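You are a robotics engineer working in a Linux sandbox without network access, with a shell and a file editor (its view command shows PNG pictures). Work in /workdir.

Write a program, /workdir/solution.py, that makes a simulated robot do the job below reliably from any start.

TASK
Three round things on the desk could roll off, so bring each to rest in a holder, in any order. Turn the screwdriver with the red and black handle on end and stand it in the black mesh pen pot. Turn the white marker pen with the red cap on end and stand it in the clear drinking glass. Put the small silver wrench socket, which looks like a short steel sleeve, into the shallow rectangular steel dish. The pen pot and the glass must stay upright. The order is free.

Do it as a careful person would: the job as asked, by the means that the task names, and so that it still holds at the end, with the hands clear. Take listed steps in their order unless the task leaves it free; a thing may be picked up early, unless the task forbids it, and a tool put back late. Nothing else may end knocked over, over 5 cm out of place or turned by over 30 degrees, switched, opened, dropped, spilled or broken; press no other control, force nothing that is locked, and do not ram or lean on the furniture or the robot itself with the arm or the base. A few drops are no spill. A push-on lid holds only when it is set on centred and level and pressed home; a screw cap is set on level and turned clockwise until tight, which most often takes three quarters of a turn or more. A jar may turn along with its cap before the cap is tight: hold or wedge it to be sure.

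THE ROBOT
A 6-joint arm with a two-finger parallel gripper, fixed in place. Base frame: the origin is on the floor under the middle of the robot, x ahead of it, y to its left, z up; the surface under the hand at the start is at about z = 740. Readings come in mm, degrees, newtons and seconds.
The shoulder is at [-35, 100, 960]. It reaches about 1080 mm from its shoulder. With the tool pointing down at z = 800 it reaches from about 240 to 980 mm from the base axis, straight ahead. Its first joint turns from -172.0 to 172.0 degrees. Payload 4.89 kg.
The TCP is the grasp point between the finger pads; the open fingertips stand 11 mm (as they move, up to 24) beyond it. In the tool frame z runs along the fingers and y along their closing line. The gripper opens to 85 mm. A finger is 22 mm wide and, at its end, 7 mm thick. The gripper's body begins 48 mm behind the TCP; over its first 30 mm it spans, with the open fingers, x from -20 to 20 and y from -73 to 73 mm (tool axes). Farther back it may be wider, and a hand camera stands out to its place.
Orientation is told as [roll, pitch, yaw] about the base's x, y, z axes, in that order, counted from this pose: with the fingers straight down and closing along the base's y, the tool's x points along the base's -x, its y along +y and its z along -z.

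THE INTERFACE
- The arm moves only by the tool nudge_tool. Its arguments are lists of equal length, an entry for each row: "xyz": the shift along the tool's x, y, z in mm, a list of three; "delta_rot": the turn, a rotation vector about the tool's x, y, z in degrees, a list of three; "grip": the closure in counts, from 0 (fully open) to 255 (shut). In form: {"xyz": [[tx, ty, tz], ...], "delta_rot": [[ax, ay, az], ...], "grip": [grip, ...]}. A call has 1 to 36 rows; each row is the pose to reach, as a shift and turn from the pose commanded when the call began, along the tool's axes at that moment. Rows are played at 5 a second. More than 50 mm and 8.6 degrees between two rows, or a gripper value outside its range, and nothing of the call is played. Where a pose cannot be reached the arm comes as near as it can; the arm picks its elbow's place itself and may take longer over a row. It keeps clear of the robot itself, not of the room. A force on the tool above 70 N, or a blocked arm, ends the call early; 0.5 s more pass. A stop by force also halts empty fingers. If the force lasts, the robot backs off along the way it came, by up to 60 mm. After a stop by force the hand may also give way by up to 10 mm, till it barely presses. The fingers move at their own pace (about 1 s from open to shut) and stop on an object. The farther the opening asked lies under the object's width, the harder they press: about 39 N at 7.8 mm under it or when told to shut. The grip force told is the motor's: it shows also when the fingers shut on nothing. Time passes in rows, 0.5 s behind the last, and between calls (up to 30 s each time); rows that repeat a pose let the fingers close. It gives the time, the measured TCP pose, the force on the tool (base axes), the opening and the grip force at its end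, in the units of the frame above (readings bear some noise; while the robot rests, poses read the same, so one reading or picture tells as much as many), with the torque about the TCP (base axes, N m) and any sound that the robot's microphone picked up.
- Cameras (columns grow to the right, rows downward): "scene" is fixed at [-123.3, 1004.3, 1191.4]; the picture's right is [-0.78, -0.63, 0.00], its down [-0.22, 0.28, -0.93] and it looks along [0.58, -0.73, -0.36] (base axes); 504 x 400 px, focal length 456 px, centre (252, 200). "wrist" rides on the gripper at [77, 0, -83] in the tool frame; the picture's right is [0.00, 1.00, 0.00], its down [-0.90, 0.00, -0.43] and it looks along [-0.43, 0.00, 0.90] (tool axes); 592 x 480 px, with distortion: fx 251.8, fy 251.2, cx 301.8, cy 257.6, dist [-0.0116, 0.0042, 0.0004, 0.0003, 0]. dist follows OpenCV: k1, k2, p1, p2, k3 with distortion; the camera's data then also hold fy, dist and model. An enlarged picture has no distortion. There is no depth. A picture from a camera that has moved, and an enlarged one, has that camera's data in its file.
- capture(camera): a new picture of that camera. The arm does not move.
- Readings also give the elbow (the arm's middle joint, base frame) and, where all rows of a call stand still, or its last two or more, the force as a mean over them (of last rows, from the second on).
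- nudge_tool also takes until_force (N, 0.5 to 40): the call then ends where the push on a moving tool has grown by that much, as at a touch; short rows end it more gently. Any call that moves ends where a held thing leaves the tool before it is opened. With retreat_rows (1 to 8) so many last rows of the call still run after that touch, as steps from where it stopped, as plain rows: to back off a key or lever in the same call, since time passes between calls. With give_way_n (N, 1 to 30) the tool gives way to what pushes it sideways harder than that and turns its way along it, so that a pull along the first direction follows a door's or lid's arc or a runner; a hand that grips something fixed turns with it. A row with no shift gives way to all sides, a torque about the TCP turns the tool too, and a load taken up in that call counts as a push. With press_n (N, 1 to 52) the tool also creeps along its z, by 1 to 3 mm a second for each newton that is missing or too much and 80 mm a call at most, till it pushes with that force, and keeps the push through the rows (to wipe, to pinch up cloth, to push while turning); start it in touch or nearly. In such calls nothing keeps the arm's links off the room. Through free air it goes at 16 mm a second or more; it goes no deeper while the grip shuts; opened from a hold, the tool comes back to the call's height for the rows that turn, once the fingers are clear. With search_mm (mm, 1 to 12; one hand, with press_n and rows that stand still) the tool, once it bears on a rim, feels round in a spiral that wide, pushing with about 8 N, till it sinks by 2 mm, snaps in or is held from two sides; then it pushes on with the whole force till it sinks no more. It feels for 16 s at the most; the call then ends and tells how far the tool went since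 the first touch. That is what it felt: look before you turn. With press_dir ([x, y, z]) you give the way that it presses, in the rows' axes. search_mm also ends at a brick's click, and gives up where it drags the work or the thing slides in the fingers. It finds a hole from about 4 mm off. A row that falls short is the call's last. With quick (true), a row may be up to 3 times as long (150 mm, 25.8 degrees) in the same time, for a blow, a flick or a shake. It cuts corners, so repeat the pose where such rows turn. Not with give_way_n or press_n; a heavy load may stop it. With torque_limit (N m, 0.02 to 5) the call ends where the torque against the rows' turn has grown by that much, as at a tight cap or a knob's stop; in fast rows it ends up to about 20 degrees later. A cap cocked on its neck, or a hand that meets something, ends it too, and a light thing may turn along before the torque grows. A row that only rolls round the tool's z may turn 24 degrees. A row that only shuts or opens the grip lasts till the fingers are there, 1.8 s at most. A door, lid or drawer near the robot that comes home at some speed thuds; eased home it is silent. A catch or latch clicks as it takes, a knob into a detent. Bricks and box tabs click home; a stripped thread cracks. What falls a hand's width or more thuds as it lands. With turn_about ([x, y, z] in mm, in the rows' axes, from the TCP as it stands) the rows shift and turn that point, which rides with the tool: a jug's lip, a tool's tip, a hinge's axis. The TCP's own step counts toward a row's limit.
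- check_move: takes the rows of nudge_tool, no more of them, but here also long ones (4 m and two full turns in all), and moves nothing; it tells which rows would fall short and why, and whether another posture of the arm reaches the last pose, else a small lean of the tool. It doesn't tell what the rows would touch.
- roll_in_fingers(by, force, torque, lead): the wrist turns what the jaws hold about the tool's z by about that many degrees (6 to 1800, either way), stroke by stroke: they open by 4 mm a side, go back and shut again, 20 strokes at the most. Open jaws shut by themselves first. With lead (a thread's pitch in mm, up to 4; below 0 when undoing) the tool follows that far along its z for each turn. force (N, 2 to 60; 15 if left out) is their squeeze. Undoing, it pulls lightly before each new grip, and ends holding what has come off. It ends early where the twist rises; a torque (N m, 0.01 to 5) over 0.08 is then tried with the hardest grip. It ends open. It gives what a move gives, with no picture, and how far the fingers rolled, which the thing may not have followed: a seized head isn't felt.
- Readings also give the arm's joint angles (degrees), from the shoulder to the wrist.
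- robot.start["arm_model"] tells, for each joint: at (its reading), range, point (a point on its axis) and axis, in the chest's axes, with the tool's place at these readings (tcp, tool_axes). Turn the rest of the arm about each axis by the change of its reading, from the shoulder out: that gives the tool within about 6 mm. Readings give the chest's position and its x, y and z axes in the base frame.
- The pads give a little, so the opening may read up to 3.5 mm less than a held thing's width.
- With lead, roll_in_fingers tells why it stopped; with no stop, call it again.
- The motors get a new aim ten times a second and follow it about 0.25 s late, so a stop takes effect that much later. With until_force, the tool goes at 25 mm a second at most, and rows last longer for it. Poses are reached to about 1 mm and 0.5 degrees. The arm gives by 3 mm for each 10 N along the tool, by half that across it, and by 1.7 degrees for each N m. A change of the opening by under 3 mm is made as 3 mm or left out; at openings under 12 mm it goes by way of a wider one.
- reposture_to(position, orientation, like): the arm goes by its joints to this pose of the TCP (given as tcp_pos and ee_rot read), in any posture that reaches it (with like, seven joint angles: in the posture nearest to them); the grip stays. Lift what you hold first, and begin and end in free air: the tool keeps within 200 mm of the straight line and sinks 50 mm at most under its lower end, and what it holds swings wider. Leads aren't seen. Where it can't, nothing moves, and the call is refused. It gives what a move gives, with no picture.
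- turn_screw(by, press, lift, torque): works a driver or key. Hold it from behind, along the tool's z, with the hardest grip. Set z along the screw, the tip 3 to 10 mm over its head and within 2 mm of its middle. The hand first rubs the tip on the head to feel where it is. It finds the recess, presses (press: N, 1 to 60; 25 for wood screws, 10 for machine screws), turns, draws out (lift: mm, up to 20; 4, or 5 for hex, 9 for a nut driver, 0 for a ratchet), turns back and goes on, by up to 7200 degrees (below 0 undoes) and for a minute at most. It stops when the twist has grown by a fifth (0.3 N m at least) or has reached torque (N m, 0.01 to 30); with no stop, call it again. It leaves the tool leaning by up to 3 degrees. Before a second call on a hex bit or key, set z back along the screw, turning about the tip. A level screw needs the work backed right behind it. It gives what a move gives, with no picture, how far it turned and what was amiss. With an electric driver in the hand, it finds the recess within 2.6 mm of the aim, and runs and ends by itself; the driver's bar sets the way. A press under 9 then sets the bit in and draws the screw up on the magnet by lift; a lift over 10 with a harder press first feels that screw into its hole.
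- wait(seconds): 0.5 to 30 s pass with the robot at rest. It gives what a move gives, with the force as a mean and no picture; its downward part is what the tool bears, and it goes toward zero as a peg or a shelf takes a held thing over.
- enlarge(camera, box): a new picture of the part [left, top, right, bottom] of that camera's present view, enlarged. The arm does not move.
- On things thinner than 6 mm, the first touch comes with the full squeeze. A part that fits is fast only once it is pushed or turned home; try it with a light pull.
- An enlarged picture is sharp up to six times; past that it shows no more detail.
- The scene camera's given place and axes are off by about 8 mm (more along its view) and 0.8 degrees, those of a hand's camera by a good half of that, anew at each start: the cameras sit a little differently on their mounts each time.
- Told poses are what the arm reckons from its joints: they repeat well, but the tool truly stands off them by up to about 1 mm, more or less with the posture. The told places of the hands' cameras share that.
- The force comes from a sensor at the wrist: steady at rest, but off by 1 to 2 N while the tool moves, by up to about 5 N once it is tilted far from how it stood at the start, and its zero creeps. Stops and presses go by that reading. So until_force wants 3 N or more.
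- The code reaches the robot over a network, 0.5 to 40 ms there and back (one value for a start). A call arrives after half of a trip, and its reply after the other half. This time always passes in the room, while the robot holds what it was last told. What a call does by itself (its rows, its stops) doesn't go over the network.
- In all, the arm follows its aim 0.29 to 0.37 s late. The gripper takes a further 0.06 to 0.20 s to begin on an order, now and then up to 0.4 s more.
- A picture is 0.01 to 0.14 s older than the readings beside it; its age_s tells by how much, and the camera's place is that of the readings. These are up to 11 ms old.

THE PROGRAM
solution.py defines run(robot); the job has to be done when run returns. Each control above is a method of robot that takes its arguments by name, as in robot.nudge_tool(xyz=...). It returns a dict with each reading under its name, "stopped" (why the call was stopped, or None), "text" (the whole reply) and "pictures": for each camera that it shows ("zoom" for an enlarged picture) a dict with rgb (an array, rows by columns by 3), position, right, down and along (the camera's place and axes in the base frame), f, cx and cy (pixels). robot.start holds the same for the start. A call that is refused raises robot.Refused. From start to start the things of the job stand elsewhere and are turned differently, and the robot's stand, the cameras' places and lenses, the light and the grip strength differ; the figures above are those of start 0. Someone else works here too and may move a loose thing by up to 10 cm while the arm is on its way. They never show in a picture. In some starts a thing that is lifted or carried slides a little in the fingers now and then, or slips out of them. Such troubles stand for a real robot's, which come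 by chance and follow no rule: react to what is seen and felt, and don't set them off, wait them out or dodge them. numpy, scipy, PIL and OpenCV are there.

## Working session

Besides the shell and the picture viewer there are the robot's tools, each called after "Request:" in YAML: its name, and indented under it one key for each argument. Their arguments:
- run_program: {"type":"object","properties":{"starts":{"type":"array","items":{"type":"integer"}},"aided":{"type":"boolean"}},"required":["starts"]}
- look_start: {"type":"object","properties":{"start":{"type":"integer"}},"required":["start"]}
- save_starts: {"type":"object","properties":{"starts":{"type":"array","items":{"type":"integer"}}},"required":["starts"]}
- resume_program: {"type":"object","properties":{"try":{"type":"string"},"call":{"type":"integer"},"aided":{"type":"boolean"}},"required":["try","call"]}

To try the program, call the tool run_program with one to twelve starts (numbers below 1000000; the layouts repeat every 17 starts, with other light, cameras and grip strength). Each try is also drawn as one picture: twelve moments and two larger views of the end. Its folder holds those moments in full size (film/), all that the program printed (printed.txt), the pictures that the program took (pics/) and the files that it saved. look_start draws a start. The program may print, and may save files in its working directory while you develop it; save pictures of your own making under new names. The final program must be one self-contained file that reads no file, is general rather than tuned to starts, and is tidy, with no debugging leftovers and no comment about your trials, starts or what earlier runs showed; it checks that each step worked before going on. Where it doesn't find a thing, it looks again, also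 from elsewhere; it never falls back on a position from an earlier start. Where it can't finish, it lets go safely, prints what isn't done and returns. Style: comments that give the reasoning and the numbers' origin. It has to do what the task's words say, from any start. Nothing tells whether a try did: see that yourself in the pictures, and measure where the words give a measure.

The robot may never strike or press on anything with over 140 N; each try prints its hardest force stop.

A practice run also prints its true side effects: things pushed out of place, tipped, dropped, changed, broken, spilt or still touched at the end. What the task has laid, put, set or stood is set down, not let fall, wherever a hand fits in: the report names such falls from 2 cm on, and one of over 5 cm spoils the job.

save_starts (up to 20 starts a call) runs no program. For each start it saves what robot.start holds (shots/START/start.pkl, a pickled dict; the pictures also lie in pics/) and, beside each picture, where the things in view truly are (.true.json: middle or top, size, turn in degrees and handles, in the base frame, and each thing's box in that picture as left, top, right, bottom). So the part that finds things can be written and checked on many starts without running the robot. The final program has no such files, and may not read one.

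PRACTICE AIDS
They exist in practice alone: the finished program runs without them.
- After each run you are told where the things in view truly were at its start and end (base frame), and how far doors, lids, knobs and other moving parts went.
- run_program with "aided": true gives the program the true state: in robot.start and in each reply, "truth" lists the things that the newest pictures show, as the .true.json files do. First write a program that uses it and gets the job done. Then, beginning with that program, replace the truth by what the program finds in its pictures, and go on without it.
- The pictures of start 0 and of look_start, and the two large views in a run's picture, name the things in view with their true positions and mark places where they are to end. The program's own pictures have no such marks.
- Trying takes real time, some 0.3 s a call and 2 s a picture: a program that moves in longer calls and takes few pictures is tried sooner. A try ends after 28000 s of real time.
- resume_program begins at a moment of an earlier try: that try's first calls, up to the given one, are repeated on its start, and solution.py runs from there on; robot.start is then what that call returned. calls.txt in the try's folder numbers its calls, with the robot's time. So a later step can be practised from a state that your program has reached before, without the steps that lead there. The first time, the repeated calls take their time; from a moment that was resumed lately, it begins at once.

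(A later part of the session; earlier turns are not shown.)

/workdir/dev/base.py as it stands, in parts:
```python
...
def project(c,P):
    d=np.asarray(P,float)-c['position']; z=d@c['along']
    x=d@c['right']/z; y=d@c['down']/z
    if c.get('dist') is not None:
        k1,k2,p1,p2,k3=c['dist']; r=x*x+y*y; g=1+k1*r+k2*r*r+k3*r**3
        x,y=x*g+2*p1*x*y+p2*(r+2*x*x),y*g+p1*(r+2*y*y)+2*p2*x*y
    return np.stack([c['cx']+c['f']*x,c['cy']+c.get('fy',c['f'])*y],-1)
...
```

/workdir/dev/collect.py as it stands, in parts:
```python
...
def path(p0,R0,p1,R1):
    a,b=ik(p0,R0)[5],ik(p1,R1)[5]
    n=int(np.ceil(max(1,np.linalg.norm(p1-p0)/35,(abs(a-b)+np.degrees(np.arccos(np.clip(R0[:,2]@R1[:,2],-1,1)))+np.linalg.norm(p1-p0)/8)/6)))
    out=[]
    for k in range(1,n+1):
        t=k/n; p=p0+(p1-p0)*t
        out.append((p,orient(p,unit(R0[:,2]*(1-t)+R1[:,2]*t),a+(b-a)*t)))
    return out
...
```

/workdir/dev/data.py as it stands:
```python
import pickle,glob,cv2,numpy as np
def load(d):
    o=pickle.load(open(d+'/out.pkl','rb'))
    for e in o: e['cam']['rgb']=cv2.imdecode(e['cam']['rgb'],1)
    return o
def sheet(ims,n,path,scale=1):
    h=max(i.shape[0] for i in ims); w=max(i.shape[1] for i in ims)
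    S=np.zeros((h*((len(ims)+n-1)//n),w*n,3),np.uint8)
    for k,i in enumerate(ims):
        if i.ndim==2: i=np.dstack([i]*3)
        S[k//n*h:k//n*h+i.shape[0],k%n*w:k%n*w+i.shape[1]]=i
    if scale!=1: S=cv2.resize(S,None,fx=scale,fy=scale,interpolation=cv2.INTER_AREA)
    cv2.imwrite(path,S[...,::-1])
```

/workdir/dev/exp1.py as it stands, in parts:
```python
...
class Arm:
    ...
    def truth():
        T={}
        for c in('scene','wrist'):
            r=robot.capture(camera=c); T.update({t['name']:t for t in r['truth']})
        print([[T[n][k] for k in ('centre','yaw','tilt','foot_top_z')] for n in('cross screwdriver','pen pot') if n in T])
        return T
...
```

Request:
run_program:
  starts: [26,27,28,29,30,31,32,33]
  aided: true

```text
start 26: the program ran to its end; ended at 60 s after 39 calls; force stops 0; side effects: none; picture: runs/008_start26/film.png
truly, at the start (base frame, mm): cross screwdriver middle [817.0, 200.0, 755.0], turned -48.0 degrees; pen pot middle [556.0, 238.0, 789.0], turned 46.0 degrees; marker pen middle [263.0, 658.0, 749.0], turned -30.0 degrees; tumbler middle [582.0, 354.0, 786.0], turned -141.0 degrees; socket middle [460.0, 285.0, 754.0], turned 146.0 degrees; steel parts dish middle [808.0, 66.0, 750.0], turned 110.0 degrees
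truly, at the end (base frame, mm): cross screwdriver middle [817.0, 200.0, 755.0], turned -48.0 degrees; pen pot middle [574.0, 191.0, 789.0], turned 47.0 degrees; marker pen middle [263.0, 658.0, 749.0], turned -30.0 degrees; tumbler middle [582.0, 354.0, 786.0], turned -141.0 degrees; socket middle [460.0, 285.0, 754.0], turned 146.0 degrees; steel parts dish middle [808.0, 66.0, 750.0], turned 110.0 degrees; kitchen scale tare button middle [526.0, 576.0, 759.0], slid to -0.0 (shut 0.0, open 2.0); nut driver middle [412.0, 839.0, 755.0], turned 45.0 degrees; kitchen scale middle [548.0, 675.0, 749.0], turned -45.0 degrees
truly, parts that move: elevator stick turns from 0 (shut) to 26 (open) degrees: 0 at the start, 0 to 0 on the way, 0 at the end; aileron gimbal turns from 0 (shut) to 26 (open) degrees: 0 at the start, 0 to 0 on the way, 0 at the end; throttle stick turns from -26 (shut) to 26 (open) degrees: -26 at the start, -26 to -26 on the way, -26 at the end; motor hold switch turns from -18 (shut) to 18 (open) degrees: 18 at the start, 18 to 18 on the way, 18 at the end; rudder gimbal turns from 0 (shut) to 26 (open) degrees: 0 at the start, 0 to 0 on the way, 0 at the end; kitchen scale tare button slides from 0 (shut) to 2 (open) mm: -0 at the start, -0 to -0 on the way, -0 at the end; transmitter power switch slides from 0 (shut) to 10 (open) mm: 0 at the start, 0 to 0 on the way, 0 at the end; checker step key slides from 0 (shut) to 2 (open) mm: -0 at the start, -0 to -0 on the way, -0 at the end

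start 27: the program ran to its end; ended at 60 s after 39 calls; force stops 0; side effects: none; picture: runs/008_start27/film.png
truly, at the start (base frame, mm): cross screwdriver middle [742.0, 233.0, 755.0], turned 33.0 degrees; pen pot middle [612.0, 447.0, 789.0], turned -156.0 degrees; marker pen middle [236.0, 583.0, 749.0], turned 91.0 degrees; tumbler middle [408.0, 511.0, 786.0], turned -127.0 degrees; socket middle [662.0, 266.0, 754.0], turned -24.0 degrees; steel parts dish middle [776.0, 89.0, 750.0], turned -64.0 degrees
truly, at the end (base frame, mm): cross screwdriver middle [742.0, 233.0, 755.0], turned 33.0 degrees; pen pot middle [612.0, 447.0, 789.0], turned -156.0 degrees; marker pen middle [236.0, 583.0, 749.0], turned 91.0 degrees; tumbler middle [408.0, 511.0, 786.0], turned -127.0 degrees; socket middle [662.0, 266.0, 754.0], turned -24.0 degrees; steel parts dish middle [776.0, 89.0, 750.0], turned -64.0 degrees; kitchen scale tare button middle [526.0, 646.0, 759.0], slid to -0.0 (shut 0.0, open 2.0); kitchen scale middle [548.0, 746.0, 749.0], turned -45.0 degrees
truly, parts that move: elevator stick turns from 0 (shut) to 26 (open) degrees: 0 at the start, 0 to 0 on the way, 0 at the end; aileron gimbal turns from 0 (shut) to 26 (open) degrees: 0 at the start, 0 to 0 on the way, 0 at the end; throttle stick turns from -26 (shut) to 26 (open) degrees: -26 at the start, -26 to -26 on the way, -26 at the end; rudder gimbal turns from 0 (shut) to 26 (open) degrees: 0 at the start, 0 to 0 on the way, 0 at the end; checker step key slides from 0 (shut) to 2 (open) mm: -0 at the start, -0 to -0 on the way, -0 at the end; steel box latch turns from 0 (shut) to 110 (open) degrees: -0 at the start, -0 to -0 on the way, -0 at the end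; transmitter power switch slides from 0 (shut) to 10 (open) mm: 0 at the start, 0 to 0 on the way, 0 at the end; kitchen scale tare button slides from 0 (shut) to 2 (open) mm: -0 at the start, -0 to -0 on the way, -0 at the end

start 28: the program ran to its end; ended at 57 s after 39 calls; force stops 0; side effects: none; picture: runs/008_start28/film.png
truly, at the start (base frame, mm): cross screwdriver middle [841.0, 267.0, 755.0], turned -61.0 degrees; pen pot middle [687.0, 236.0, 789.0], turned -160.0 degrees; marker pen middle [237.0, 656.0, 749.0], turned -15.0 degrees; tumbler middle [421.0, 563.0, 786.0], turned 65.0 degrees; socket middle [720.0, 123.0, 754.0], turned -13.0 degrees; steel parts dish middle [858.0, -27.0, 750.0], turned 42.0 degrees
truly, at the end (base frame, mm): cross screwdriver middle [841.0, 267.0, 755.0], turned -61.0 degrees; pen pot middle [687.0, 236.0, 789.0], turned -160.0 degrees; marker pen middle [237.0, 656.0, 749.0], turned -15.0 degrees; tumbler middle [421.0, 563.0, 786.0], turned 65.0 degrees; socket middle [720.0, 123.0, 754.0], turned -13.0 degrees; steel parts dish middle [858.0, -27.0, 750.0], turned 42.0 degrees; nut driver middle [483.0, 840.0, 755.0], turned 45.0 degrees; kitchen scale tare button middle [597.0, 576.0, 759.0], slid to -0.0 (shut 0.0, open 2.0); top parts cabinet drawer middle [300.0, 725.0, 526.0], slid to 0.0 (shut 0.0, open 315.0); kitchen scale middle [618.0, 676.0, 749.0], turned -45.0 degrees
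truly, parts that move: elevator stick turns from 0 (shut) to 26 (open) degrees: 0 at the start, 0 to 0 on the way, 0 at the end; aileron gimbal turns from 0 (shut) to 26 (open) degrees: 0 at the start, 0 to 0 on the way, 0 at the end; rudder gimbal turns from 0 (shut) to 26 (open) degrees: 0 at the start, 0 to 0 on the way, 0 at the end; transmitter power switch slides from 0 (shut) to 10 (open) mm: 0 at the start, 0 to 0 on the way, 0 at the end; checker step key slides from 0 (shut) to 2 (open) mm: -0 at the start, -0 to -0 on the way, -0 at the end; motor hold switch turns from -18 (shut) to 18 (open) degrees: 18 at the start, 18 to 18 on the way, 18 at the end; steel box latch turns from 0 (shut) to 110 (open) degrees: -0 at the start, -0 to -0 on the way, -0 at the end; kitchen scale tare button slides from 0 (shut) to 2 (open) mm: -0 at the start, -0 to -0 on the way, -0 at the end

start 29: the program ran to its end; ended at 56 s after 39 calls; force stops 0; side effects: none; picture: runs/008_start29/film.png
truly, at the start (base frame, mm): cross screwdriver middle [892.0, 135.0, 755.0], turned -133.0 degrees; pen pot middle [577.0, 383.0, 789.0], turned 168.0 degrees; marker pen middle [349.0, 469.0, 749.0], turned 140.0 degrees; tumbler middle [359.0, 704.0, 786.0], turned -10.0 degrees; socket middle [809.0, 264.0, 754.0], turned 42.0 degrees; steel parts dish middle [662.0, 206.0, 750.0], turned 146.0 degrees
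truly, at the end (base frame, mm): cross screwdriver middle [892.0, 135.0, 755.0], turned -133.0 degrees; pen pot middle [577.0, 383.0, 789.0], turned 168.0 degrees; marker pen middle [349.0, 469.0, 749.0], turned 140.0 degrees; tumbler middle [359.0, 704.0, 786.0], turned -10.0 degrees; socket middle [809.0, 264.0, 754.0], turned 42.0 degrees; steel parts dish middle [662.0, 206.0, 750.0], turned 146.0 degrees; kitchen scale tare button middle [561.0, 611.0, 759.0], slid to -0.0 (shut 0.0, open 2.0); kitchen scale middle [583.0, 711.0, 749.0], turned -45.0 degrees; throttle stick middle [722.0, 576.0, 806.0], turned to -26.0 degrees (shut -26.0, open 26.0); transmitter power switch middle [733.0, 528.0, 790.0], slid to 0.0 (shut 0.0, open 10.0)
truly, parts that move: elevator stick turns from 0 (shut) to 26 (open) degrees: 0 at the start, 0 to 0 on the way, 0 at the end; aileron gimbal turns from 0 (shut) to 26 (open) degrees: 0 at the start, 0 to 0 on the way, 0 at the end; throttle stick turns from -26 (shut) to 26 (open) degrees: -26 at the start, -26 to -26 on the way, -26 at the end; motor hold switch turns from -18 (shut) to 18 (open) degrees: 18 at the start, 18 to 18 on the way, 18 at the end; rudder gimbal turns from 0 (shut) to 26 (open) degrees: 0 at the start, 0 to 0 on the way, 0 at the end; kitchen scale tare button slides from 0 (shut) to 2 (open) mm: -0 at the start, -0 to -0 on the way, -0 at the end; transmitter power switch slides from 0 (shut) to 10 (open) mm: 0 at the start, 0 to 0 on the way, 0 at the end; checker step key slides from 0 (shut) to 2 (open) mm: -0 at the start, -0 to -0 on the way, -0 at the end

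start 30: the program ran to its end; ended at 63 s after 39 calls; force stops 0; side effects: none; picture: runs/008_start30/film.png
truly, at the start (base frame, mm): cross screwdriver middle [712.0, 158.0, 755.0], turned 142.0 degrees; pen pot middle [517.0, 366.0, 789.0], turned 127.0 degrees; marker pen middle [340.0, 735.0, 749.0], turned 168.0 degrees; tumbler middle [446.0, 568.0, 786.0], turned -113.0 degrees; socket middle [722.0, 356.0, 754.0], turned 35.0 degrees; steel parts dish middle [954.0, 179.0, 750.0], turned 28.0 degrees
truly, at the end (base frame, mm): cross screwdriver middle [712.0, 158.0, 755.0], turned 142.0 degrees; pen pot middle [517.0, 366.0, 789.0], turned 127.0 degrees; marker pen middle [340.0, 735.0, 749.0], turned 168.0 degrees; tumbler middle [446.0, 568.0, 786.0], turned -113.0 degrees; socket middle [722.0, 356.0, 754.0], turned 35.0 degrees; steel parts dish middle [954.0, 179.0, 750.0], turned 28.0 degrees; kitchen scale tare button middle [597.0, 647.0, 759.0], slid to -0.0 (shut 0.0, open 2.0); nut driver middle [483.0, 910.0, 755.0], turned 45.0 degrees; kitchen scale middle [618.0, 746.0, 749.0], turned -45.0 degrees; top parts cabinet drawer middle [300.0, 795.0, 526.0], slid to 0.0 (shut 0.0, open 315.0); insulating tape middle [616.0, 970.0, 749.0], turned -45.0 degrees
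truly, parts that move: checker step key slides from 0 (shut) to 2 (open) mm: -0 at the start, -0 to -0 on the way, -0 at the end; aileron gimbal turns from 0 (shut) to 26 (open) degrees: 0 at the start, 0 to 0 on the way, 0 at the end; kitchen scale tare button slides from 0 (shut) to 2 (open) mm: -0 at the start, -0 to -0 on the way, -0 at the end; transmitter power switch slides from 0 (shut) to 10 (open) mm: 0 at the start, 0 to 0 on the way, 0 at the end; throttle stick turns from -26 (shut) to 26 (open) degrees: -26 at the start, -26 to -26 on the way, -26 at the end; rudder gimbal turns from 0 (shut) to 26 (open) degrees: 0 at the start, 0 to 0 on the way, 0 at the end; elevator stick turns from 0 (shut) to 26 (open) degrees: 0 at the start, 0 to 0 on the way, 0 at the end; motor hold switch turns from -18 (shut) to 18 (open) degrees: 18 at the start, 18 to 18 on the way, 18 at the end

start 31: the program ran to its end; ended at 54 s after 39 calls; force stops 0; side effects: none; picture: runs/008_start31/film.png
truly, at the start (base frame, mm): cross screwdriver middle [813.0, 242.0, 755.0], turned -13.0 degrees; pen pot middle [496.0, 328.0, 789.0], turned 113.0 degrees; marker pen middle [315.0, 531.0, 749.0], turned 33.0 degrees; tumbler middle [492.0, 544.0, 786.0], turned 3.0 degrees; socket middle [636.0, 458.0, 754.0], turned -20.0 degrees; steel parts dish middle [869.0, 37.0, 750.0], turned 27.0 degrees
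truly, at the end (base frame, mm): cross screwdriver middle [813.0, 242.0, 755.0], turned -13.0 degrees; pen pot middle [496.0, 328.0, 789.0], turned 113.0 degrees; marker pen middle [315.0, 531.0, 749.0], turned 33.0 degrees; tumbler middle [492.0, 544.0, 786.0], turned 3.0 degrees; socket middle [636.0, 458.0, 754.0], turned -20.0 degrees; steel parts dish middle [869.0, 37.0, 750.0], turned 27.0 degrees; kitchen scale tare button middle [597.0, 576.0, 759.0], slid to -0.0 (shut 0.0, open 2.0); kitchen scale middle [619.0, 675.0, 749.0], turned -45.0 degrees; nut driver middle [483.0, 839.0, 755.0], turned 45.0 degrees
truly, parts that move: transmitter power switch slides from 0 (shut) to 10 (open) mm: 0 at the start, 0 to 0 on the way, 0 at the end; elevator stick turns from 0 (shut) to 26 (open) degrees: 0 at the start, 0 to 0 on the way, 0 at the end; throttle stick turns from -26 (shut) to 26 (open) degrees: -26 at the start, -26 to -26 on the way, -26 at the end; aileron gimbal turns from 0 (shut) to 26 (open) degrees: 0 at the start, 0 to 0 on the way, 0 at the end; rudder gimbal turns from 0 (shut) to 26 (open) degrees: 0 at the start, 0 to 0 on the way, 0 at the end; motor hold switch turns from -18 (shut) to 18 (open) degrees: 18 at the start, 18 to 18 on the way, 18 at the end; kitchen scale tare button slides from 0 (shut) to 2 (open) mm: -0 at the start, -0 to -0 on the way, -0 at the end; checker step key slides from 0 (shut) to 2 (open) mm: -0 at the start, -0 to -0 on the way, -0 at the end

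start 32: the program ran to its end; ended at 62 s after 39 calls; force stops 0; side effects: none; picture: runs/008_start32/film.png
truly, at the start (base frame, mm): cross screwdriver middle [729.0, 425.0, 755.0], turned -54.0 degrees; pen pot middle [578.0, 382.0, 789.0], turned 131.0 degrees; marker pen middle [339.0, 559.0, 749.0], turned 117.0 degrees; tumbler middle [367.0, 680.0, 786.0], turned -141.0 degrees; socket middle [720.0, 297.0, 754.0], turned -18.0 degrees; steel parts dish middle [945.0, 143.0, 750.0], turned -43.0 degrees
truly, at the end (base frame, mm): cross screwdriver middle [729.0, 425.0, 755.0], turned -54.0 degrees; pen pot middle [578.0, 382.0, 789.0], turned 131.0 degrees; marker pen middle [339.0, 559.0, 749.0], turned 117.0 degrees; tumbler middle [367.0, 680.0, 786.0], turned -141.0 degrees; socket middle [720.0, 297.0, 754.0], turned -18.0 degrees; steel parts dish middle [945.0, 143.0, 750.0], turned -43.0 degrees; kitchen scale tare button middle [597.0, 647.0, 759.0], slid to -0.0 (shut 0.0, open 2.0); kitchen scale middle [618.0, 746.0, 749.0], turned -45.0 degrees
truly, parts that move: checker step key slides from 0 (shut) to 2 (open) mm: -0 at the start, -0 to -0 on the way, -0 at the end; elevator stick turns from 0 (shut) to 26 (open) degrees: 0 at the start, 0 to 0 on the way, 0 at the end; throttle stick turns from -26 (shut) to 26 (open) degrees: -26 at the start, -26 to -26 on the way, -26 at the end; aileron gimbal turns from 0 (shut) to 26 (open) degrees: 0 at the start, 0 to 0 on the way, 0 at the end; rudder gimbal turns from 0 (shut) to 26 (open) degrees: 0 at the start, 0 to 0 on the way, 0 at the end; kitchen scale tare button slides from 0 (shut) to 2 (open) mm: -0 at the start, -0 to -0 on the way, -0 at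 the end; transmitter power switch slides from 0 (shut) to 10 (open) mm: 0 at the start, 0 to 0 on the way, 0 at the end; motor hold switch turns from -18 (shut) to 18 (open) degrees: 18 at the start, 18 to 18 on the way, 18 at the end

start 33: the program ran to its end; ended at 55 s after 39 calls; force stops 0; side effects: none; picture: runs/008_start33/film.png
truly, at the start (base frame, mm): cross screwdriver middle [762.0, 395.0, 755.0], turned -41.0 degrees; pen pot middle [631.0, 277.0, 789.0], turned -88.0 degrees; marker pen middle [303.0, 704.0, 749.0], turned -154.0 degrees; tumbler middle [319.0, 576.0, 786.0], turned -133.0 degrees; socket middle [897.0, 222.0, 754.0], turned -43.0 degrees; steel parts dish middle [925.0, 102.0, 750.0], turned -65.0 degrees
truly, at the end (base frame, mm): cross screwdriver middle [762.0, 395.0, 755.0], turned -41.0 degrees; pen pot middle [631.0, 277.0, 789.0], turned -88.0 degrees; marker pen middle [303.0, 704.0, 749.0], turned -154.0 degrees; tumbler middle [319.0, 576.0, 786.0], turned -133.0 degrees; socket middle [897.0, 222.0, 754.0], turned -43.0 degrees; steel parts dish middle [925.0, 102.0, 750.0], turned -65.0 degrees; nut driver middle [518.0, 875.0, 755.0], turned 45.0 degrees; kitchen scale tare button middle [632.0, 611.0, 759.0], slid to -0.0 (shut 0.0, open 2.0); kitchen scale middle [654.0, 711.0, 749.0], turned -45.0 degrees
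truly, parts that move: elevator stick turns from 0 (shut) to 26 (open) degrees: 0 at the start, 0 to 0 on the way, 0 at the end; throttle stick turns from -26 (shut) to 26 (open) degrees: -26 at the start, -26 to -26 on the way, -26 at the end; aileron gimbal turns from 0 (shut) to 26 (open) degrees: 0 at the start, 0 to 0 on the way, 0 at the end; kitchen scale tare button slides from 0 (shut) to 2 (open) mm: -0 at the start, -0 to -0 on the way, -0 at the end; rudder gimbal turns from 0 (shut) to 26 (open) degrees: 0 at the start, 0 to 0 on the way, 0 at the end; transmitter power switch slides from 0 (shut) to 10 (open) mm: 0 at the start, 0 to 0 on the way, 0 at the end; checker step key slides from 0 (shut) to 2 (open) mm: -0 at the start, -0 to -0 on the way, -0 at the end; motor hold switch turns from -18 (shut) to 18 (open) degrees: 18 at the start, 18 to 18 on the way, 18 at the end
```

```bash
cd /workdir
python3 -c "
import sys;sys.path.insert(0,'dev')
from data import *
for d in sorted(glob.glob('runs/00[78]_start*')):
    o=pickle.load(open(d+'/out.pkl','rb')); T={}
    for k,e in enumerate(o):
        for t in e['truth']:
            if 'size' not in t: continue
            n=t['name']
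            if n in T and 'battery' not in n and np.linalg.norm(np.subtract(T[n][1],t['centre']))>3: print(d,n,T[n],'->',k,e['tag'],t['centre'],t['yaw'],e['p'],o[k-1]['p'])
            T[n]=(k,t['centre'],t['yaw'])
"
```

```text
runs/007_start24 pen pot (14, [619.0, 427.0, 789.0], 57.0) -> 15 near socket [641.0, 474.0, 789.0] 57.0 [539.1 468.1 899.7] [838.3 166.6 900.6]
runs/008_start26 pen pot (14, [556.0, 238.0, 789.0], 46.0) -> 15 near socket [574.0, 191.0, 789.0] 47.0 [419.1 254.7 899.2] [768.4 187.3 900.2]
```

```bash
cd /workdir
cat > dev/cal.py <<'E'
import sys,time; sys.path.insert(0,'dev')
from base import *; from data import *
from scipy.optimize import least_squares
def rays(c,uv):
    K=np.array([[c['f'],0,c['cx']],[0,c.get('fy',c['f']),c['cy']],[0,0,1]])
    n=cv2.undistortPoints(np.asarray(uv,float).reshape(-1,1,2),K,np.array(c.get('dist',np.zeros(5)),float))[:,0]
    n=np.c_[n,np.ones(len(n))]; return n/np.linalg.norm(n,axis=1,keepdims=True)
def axes(c): return np.column_stack([c['right'],c['down'],c['along']])
def calibrate(cams):
    sift=cv2.SIFT_create(1500,contrastThreshold=.02,enable_precise_upscale=True); F=[]
    for c in cams:
        g=cv2.cvtColor(c['rgb'],cv2.COLOR_RGB2GRAY); m=np.zeros_like(g); m[:275]=1
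        k,d=sift.detectAndCompute(g,m); F.append((rays(c,[a.pt for a in k]),d))
    I,J,A,B=[],[],[],[]; bf=cv2.BFMatcher()
    for i in range(len(cams)):
        for j in range(i):
            for m,n in bf.knnMatch(F[i][1],F[j][1],k=2):
                if m.distance<.8*n.distance: I.append(i);J.append(j);A.append(F[i][0][m.queryIdx]);B.append(F[j][0][m.trainIdx])
    I,J,A,B=map(np.array,(I,J,A,B)); P=np.array([c['position'] for c in cams]); M=np.array([axes(c) for c in cams])
    def meet(x):
        p=P+M@x[:3]; m=M@Rot.from_rotvec(x[3:],degrees=True).as_matrix()
        a=np.einsum('nij,nj->ni',m[I],A); b=np.einsum('nij,nj->ni',m[J],B); n=np.cross(a,b); d=p[J]-p[I]; nn=(n*n).sum(1)+1e-9
        s=(np.cross(d,b)*n).sum(1)/nn; t=(np.cross(d,a)*n).sum(1)/nn
        return (d*n).sum(1)/np.sqrt(nn),s,t,p[I]+a*s[:,None]
    gap,s,t,X=meet(np.zeros(6)); ok=(abs(gap)<30)&(s>150)&(t>150)&(abs(X[:,2]-770)<80)
    I,J,A,B=I[ok],J[ok],A[ok],B[ok]; w=(400/np.hypot(s,t))[ok]
    x=np.zeros(6)
    for sc in (6,2,.7):
        def f(x):
            g=meet(x)[0]*w/sc
            return np.r_[np.sign(g)*np.sqrt(np.log1p(g*g))*sc/.7,x[:3]/4,x[3:]/.4]
        r=least_squares(f,x,x_scale=[1,1,1,.1,.1,.1]); x=r.x
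    g=meet(x)[0]*w
    return x,len(I),(abs(g)<1.5).sum(),np.median(abs(g)),np.sqrt(np.diag(np.linalg.inv(r.jac.T@r.jac)))
def fixed(c,x):
    c=dict(c); M=axes(c); c['position']=c['position']+M@x[:3]; M=M@Rot.from_rotvec(x[3:],degrees=True).as_matrix()
    c['right'],c['down'],c['along']=M.T; return c
if __name__=='__main__':
    C={}
    for d in sorted(glob.glob('runs/00[78]_start*')):
        o=load(d); t=time.time(); r=calibrate([e['cam'] for e in o if e['tag'] in('survey','start')]); C[d]=r[0]
        print(d[-2:],np.round(r[0],2),r[1:3],round(r[3],2),np.round(r[4],2),round(time.time()-t,1))
    pickle.dump(C,open('dev/cal.pkl','wb'))
E
python3 dev/cal.py
cat > dev/v3.py <<'E'
import sys; sys.path.insert(0,'dev')
from cal import *
C=pickle.load(open('dev/cal.pkl','rb')); ims=[]
for d in list(C)[:12]:
    o=load(d); T={t['name']:t for e in o[:11] for t in e['truth']}
    for n,z,h in (('socket',768,20),):
      for e in o:
        if e['tag']=='zoom '+n:
            c=fixed(e['cam'],C[d]); u,v=np.meshgrid(np.arange(-30,30,.25),np.arange(-30,30,.25)); x,y,_=T[n]['centre']
            m=project(c,np.dstack([x+u,y+v,z+0*u])).astype(np.float32); im=cv2.remap(c['rgb'],m[...,0],m[...,1],cv2.INTER_LINEAR)
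            cv2.circle(im,(120,120),36,(0,255,0),1); ims.append(im)
sheet(ims,6,'pics/s.png')
E
python3 dev/v3.py
```

```text
17 [7.57 2.53 1.38 0.12 0.01 0.16] (80, np.int64(54)) 0.65 [1.36 1.1  2.49 0.15 0.14 0.1 ] 0.5
18 [ 0.45  6.6   2.41  0.7  -0.12 -0.22] (151, np.int64(103)) 0.66 [0.93 1.26 2.68 0.12 0.08 0.07] 0.5
19 [-2.51  2.08  1.65  0.06 -0.09 -0.37] (104, np.int64(62)) 1.13 [1.19 1.33 2.81 0.13 0.1  0.07] 0.4
20 [-0.4  -2.38 -7.99 -0.21 -0.01  0.04] (242, np.int64(151)) 0.75 [0.93 0.92 1.62 0.08 0.09 0.07] 0.5
21 [-2.27 -1.32 -1.58  0.13 -0.06  0.12] (186, np.int64(100)) 1.18 [1.14 1.6  3.47 0.11 0.1  0.07] 0.5
22 [  2.66   4.47 -11.72   0.1   -0.14   0.23] (203, np.int64(137)) 1.01 [0.79 0.99 1.69 0.13 0.08 0.05] 0.5
23 [ 1.05  0.86 -0.69 -0.1   0.05  0.22] (207, np.int64(126)) 1.04 [1.01 1.13 2.62 0.11 0.08 0.06] 0.5
24 [ 1.13  3.61  3.24 -0.51 -0.02  0.25] (137, np.int64(65)) 1.71 [1.19 1.6  3.34 0.13 0.1  0.07] 0.5
25 [-1.88 -0.95 -0.95 -0.09 -0.26 -0.72] (74, np.int64(45)) 0.66 [1.05 1.74 3.2  0.17 0.09 0.08] 0.5
26 [ 3.29 -2.47  1.79  0.18  0.02 -0.27] (193, np.int64(123)) 0.83 [0.96 1.3  3.09 0.12 0.08 0.06] 0.5
27 [-3.16 -1.25 -4.13  0.23 -0.42 -0.6 ] (160, np.int64(111)) 0.65 [0.97 1.29 2.89 0.09 0.06 0.05] 0.5
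28 [ 3.89  5.9   0.77  0.06 -0.03  0.02] (141, np.int64(77)) 1.29 [1.07 1.38 2.81 0.13 0.09 0.07] 0.5
29 [-5.07 -4.92 -2.63  0.18  0.34  0.18] (107, np.int64(62)) 1.0 [1.26 1.51 3.3  0.16 0.13 0.09] 0.5
30 [ 2.02  0.76 -0.29  0.18 -0.2   0.39] (79, np.int64(49)) 0.73 [1.3  1.43 2.93 0.15 0.13 0.09] 0.4
31 [ 2.94  6.36  3.55 -0.18 -0.33  0.25] (151, np.int64(89)) 1.12 [0.94 0.94 2.15 0.11 0.1  0.07] 0.5
32 [ 1.53  2.51  0.32 -0.17  0.05 -0.42] (139, np.int64(72)) 1.29 [1.27 1.46 3.15 0.12 0.14 0.08] 0.5
33 [-7.53 -5.3  -3.09 -0.1   0.14  0.15] (84, np.int64(50)) 0.96 [1.17 1.6  3.   0.15 0.11 0.08] 0.5
```

View /workdir/pics/s.png

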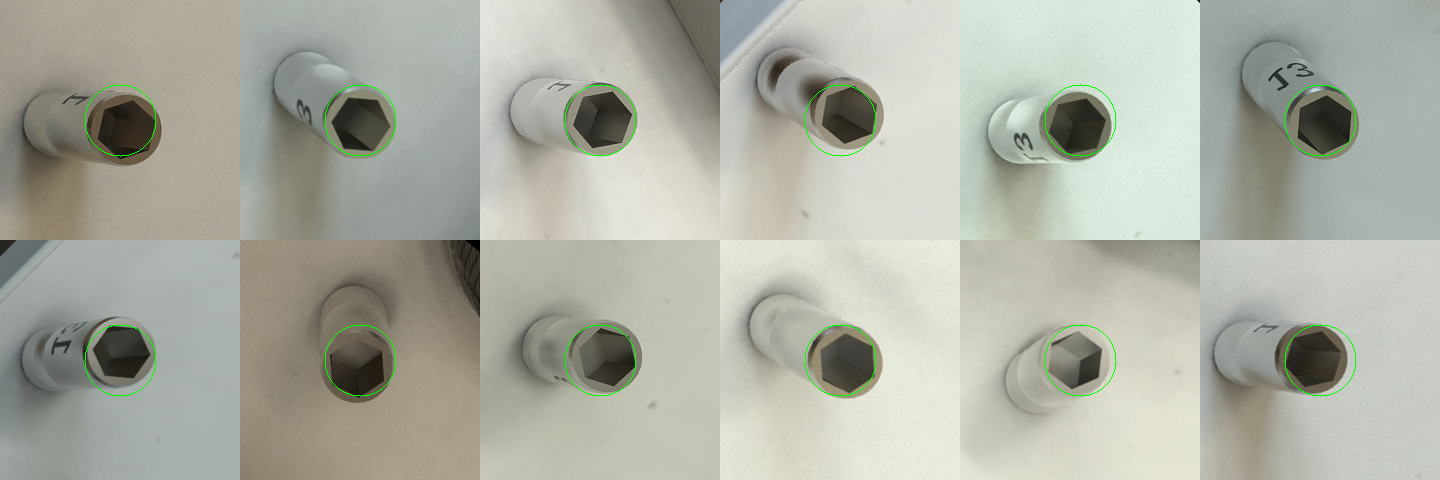

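```bash
cd /workdir; mkdir -p src; cat > src/10_head.py <<'E'
"""Put a socket into a dish, stand a marker in a glass and a screwdriver in a pen pot.

The hand camera sweeps the desk; the sweep also tells how the camera sits on its
mount. Each thing is looked at afresh just before it is gripped, each holder just
before it is used, and the result after every release. Hand poses are chosen for
reach and for room, against a model of the hand and a map of the desk.
Units are mm, degrees and newtons; places are in the base frame unless told otherwise.
"""
from dataclasses import dataclass

import cv2
import numpy as np
from scipy.optimize import least_squares, minimize
from scipy.spatial import cKDTree
from scipy.spatial.transform import Rotation

UP = np.array([0.0, 0.0, 1.0])
DESK = 740.0        # height of the desk top, from the robot's description


def unit(v):
    v = np.asarray(v, float)
    return v / np.linalg.norm(v, axis=-1, keepdims=True)


def turn(axis, degrees):
    return Rotation.from_rotvec(unit(axis) * degrees, degrees=True).as_matrix()


def heading(degrees):
    """The level unit vector at this angle from the base's x."""
    return np.array([np.cos(np.radians(degrees)), np.sin(np.radians(degrees)), 0.0])


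def slant(toward, degrees):
    """Straight down, tipped by so many degrees toward a level direction."""
    return toward * np.sin(np.radians(degrees)) - UP * np.cos(np.radians(degrees))


def angle(a, b):
    return np.degrees(np.arccos(np.clip(unit(a) @ unit(b), -1, 1)))


def axes_of(x, z):
    """The frame with this z, and with its x as near to the given one as can be."""
    y = unit(np.cross(z, x))
    return np.column_stack([np.cross(y, z), y, z])


E
cat > src/30_hand.py <<'E'
# ---------------------------------------------------------------- the hand's shape

def fingertip(opening):
    """How far the fingertips stand beyond the TCP: they swing forward as they shut."""
    return np.interp(opening, [0, 32, 48, 65, 85], [24, 23.5, 21, 17.5, 11])


def hand_balls(opening):
    """The hand as balls (x, y, z, radius) in the tool frame, the eight fingertip balls first.

    The sizes are the description's, filled in from enlarged pictures of the hand.
    """
    gap, tip = opening / 2, fingertip(opening)
    knuckle = np.array([gap + 24, tip - 46])
    crank = np.array([54 + 0.11 * opening, -62 - 0.3 * opening])
    root, pivot = np.array([gap + 9, tip - 44]), np.array([13.0, -85.0])
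    both = (-1, 1)
    balls = [(5 * a, b * (gap + 6), tip - back, 6.5) for back in (6.5, 15, 24, 33) for a in both for b in both]
    for t in np.linspace(0, 1, 5):
        for (y, z), x, r in ((knuckle + t * (crank - knuckle), 5, 10), (root + t * (pivot - root), 12, 9)):
            balls += [(a * x, b * y, z, r) for a in both for b in both]
    balls += [(0, b * 18, -68, 21) for b in both] + [(0, b * 40, -88, 14) for b in both]
    balls += [(0, 0, z, 39) for z in range(-115, -220, -25)]
    balls += [(-42, 0, -101, 23), (55, 0, -115, 14), (80, 0, -100, 27)]     # rear lug, bracket, camera
    return np.array(balls, float)


E
cat > src/40_view.py <<'E'
# ---------------------------------------------------------------- pictures

class Grid:
    """A patch of the desk seen from straight above: columns along x, rows along y."""

    def __init__(self, centre, half, step):
        self.step = step
        self.corner = np.asarray(centre[:2], float) - half
        span = np.arange(0, 2 * half + step / 2, step)
        self.xy = np.dstack(np.meshgrid(span, span)) + self.corner

    def at(self, height):
        return np.dstack([self.xy, np.full(self.xy.shape[:2], DESK + height)])

    def cell(self, xy):
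        """The (row, column) under a place."""
        index = np.rint((np.asarray(xy)[..., :2] - self.corner) / self.step).astype(int)
        return tuple(np.moveaxis(index.clip(0, len(self.xy) - 1), -1, 0)[::-1])


class View:
    """A picture from the hand camera, in colours that are relative to the desk's."""

    def __init__(self, picture, mount, hidden, white=None):
        """mount: the camera's shift and turn from its told place; hidden: balls in the way."""
        self.picture, self.hidden = picture, hidden
        told = np.column_stack([picture["right"], picture["down"], picture["along"]])
        self.eye = picture["position"] + told @ mount[:3]
        self.axes = told @ Rotation.from_rotvec(mount[3:], degrees=True).as_matrix()
        self.focal = np.array([picture["f"], picture.get("fy", picture["f"])])
        self.centre = np.array([picture["cx"], picture["cy"]])
        self.k1, self.k2 = picture.get("dist", (0, 0))[:2]      # the other terms are under 0.2 px
        rgb = picture["rgb"].astype(np.float32)
        self.free = self.mask(hidden, rgb.shape[:2])
        if white is None:
            # The desk is the brightest large surface in view.
            pixels = rgb[::4, ::4].reshape(-1, 3)
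            light = pixels.min(axis=1)
            white = np.median(pixels[light >= 0.85 * np.percentile(light, 95)], axis=0)
        self.white = white
        self.rgb = rgb / np.maximum(white, 1)

    def mask(self, balls, shape):
        """1 where no ball covers the picture; a slanted ball's image is wider by 1/cos."""
        free = np.ones(shape, np.float32)
        for ball in balls:
            local = (ball[:3] - self.eye) @ self.axes
            if local[2] > ball[3] + 15:
                radius = self.focal[0] * (ball[3] + 2) * np.linalg.norm(local) / local[2] ** 2
                cv2.circle(free, np.rint(self.pixel(ball[:3])).astype(int).tolist(), int(radius), 0, -1)
        return free

    def pixel(self, points):
        local = (points - self.eye) @ self.axes
        flat = (local[..., :2] / np.maximum(local[..., 2:], 1)).clip(-3, 3)
        r2 = (flat ** 2).sum(axis=-1, keepdims=True)
        return self.centre + self.focal * flat * (1 + self.k1 * r2 + self.k2 * r2 ** 2)

    def sample(self, points):
        """The colours at an array (rows, columns, 3) of places, and where they are in view."""
        u, v = np.moveaxis(self.pixel(points).astype(np.float32), -1, 0)
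        return (cv2.remap(self.rgb, u, v, cv2.INTER_LINEAR, borderMode=cv2.BORDER_REPLICATE),
                cv2.remap(self.free, u, v, cv2.INTER_NEAREST))


def fuse(views, grid, height, feature):
    """The mean over the views of a feature of the level plane at this height.

    What lies at that height adds up, all else smears. Near views count for more.
    """
    points = grid.at(height)
    total, weights = 0, 1e-3
    for view in views:
        rgb, seen = view.sample(points)
        weight = cv2.erode(seen, np.ones((5, 5))) * (300 / np.linalg.norm(points - view.eye, axis=-1)) ** 2
        total = total + feature(rgb) * weight[..., None]
        weights = weights + weight
    return (total / weights[..., None]).astype(np.float32)


def edges(rgb):
    """Edge directions as doubled angles, so that bright and dark edges count alike.

    Every edge well over the grain (2 % a pixel) has length 1, whatever the light.
    """
    light = cv2.GaussianBlur(np.log(rgb.mean(axis=-1) + 0.2), (0, 0), 0.8)
    gy, gx = np.gradient(light)
    return np.dstack([gx * gx - gy * gy, 2 * gx * gy]) / (gx * gx + gy * gy + 0.02 ** 2)[..., None]


def paints(rgb):
    """How red, how black and how white each pixel is. Brown and orange are not red."""
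    r, g, b = np.moveaxis(rgb, -1, 0)
    red = ((r - g - np.abs(g - b)) / (r + 0.08) - 0.12) / 0.2
    brightest, darkest = rgb.max(axis=-1), rgb.min(axis=-1)
    black = (0.58 - brightest) / 0.15
    white = (darkest - 0.42) / 0.15
    red = red.clip(0, 1)
    return np.dstack([red, black.clip(0, 1) * (1 - red), white.clip(0, 1) * (1 - red)])


E
cat > dev/common.py <<'E'
import sys,time,glob,pickle; sys.path.insert(0,'dev')
from data import load,sheet
exec(''.join(open(f).read() for f in sorted(glob.glob('src/*.py'))))
def balls_of(e):
    b=hand_balls(e['w']); b[:,:3]=e['p']+b[:,:3]@e['R'].T; return b
def views_of(o,mount,tags=('start','survey')): return [View(e['cam'],mount,balls_of(e)) for e in o if e['tag'] in tags]
def u8(a): return (np.clip(a,0,1)*255).astype(np.uint8)
DIRS=sorted(glob.glob('runs/00[78]_start*'))
E
cat > dev/v4.py <<'E'
exec(open('dev/common.py').read())
C=pickle.load(open('dev/cal.pkl','rb')); ims=[]
for d in (DIRS[7],DIRS[11]):
    o=load(d); V=views_of(o,C[d]); g=Grid((560,420),520,1.75); t=time.time()
    ims.append(u8(fuse(V,g,10,lambda r:r)*.8)); ims.append(u8(fuse(V,g,12,paints)*[1,0,0]+fuse(V,g,12,paints)[...,1:2]*[0,0,1]+fuse(V,g,12,paints)[...,2:]*[0,.5,0])); ims.append(u8(np.linalg.norm(fuse(V,g,93,edges),axis=-1)*1.3)); print(time.time()-t)
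sheet(ims,3,'pics/s.png')
E
python3 dev/v4.py
```

```text
3.3146376609802246
3.03470778465271
```

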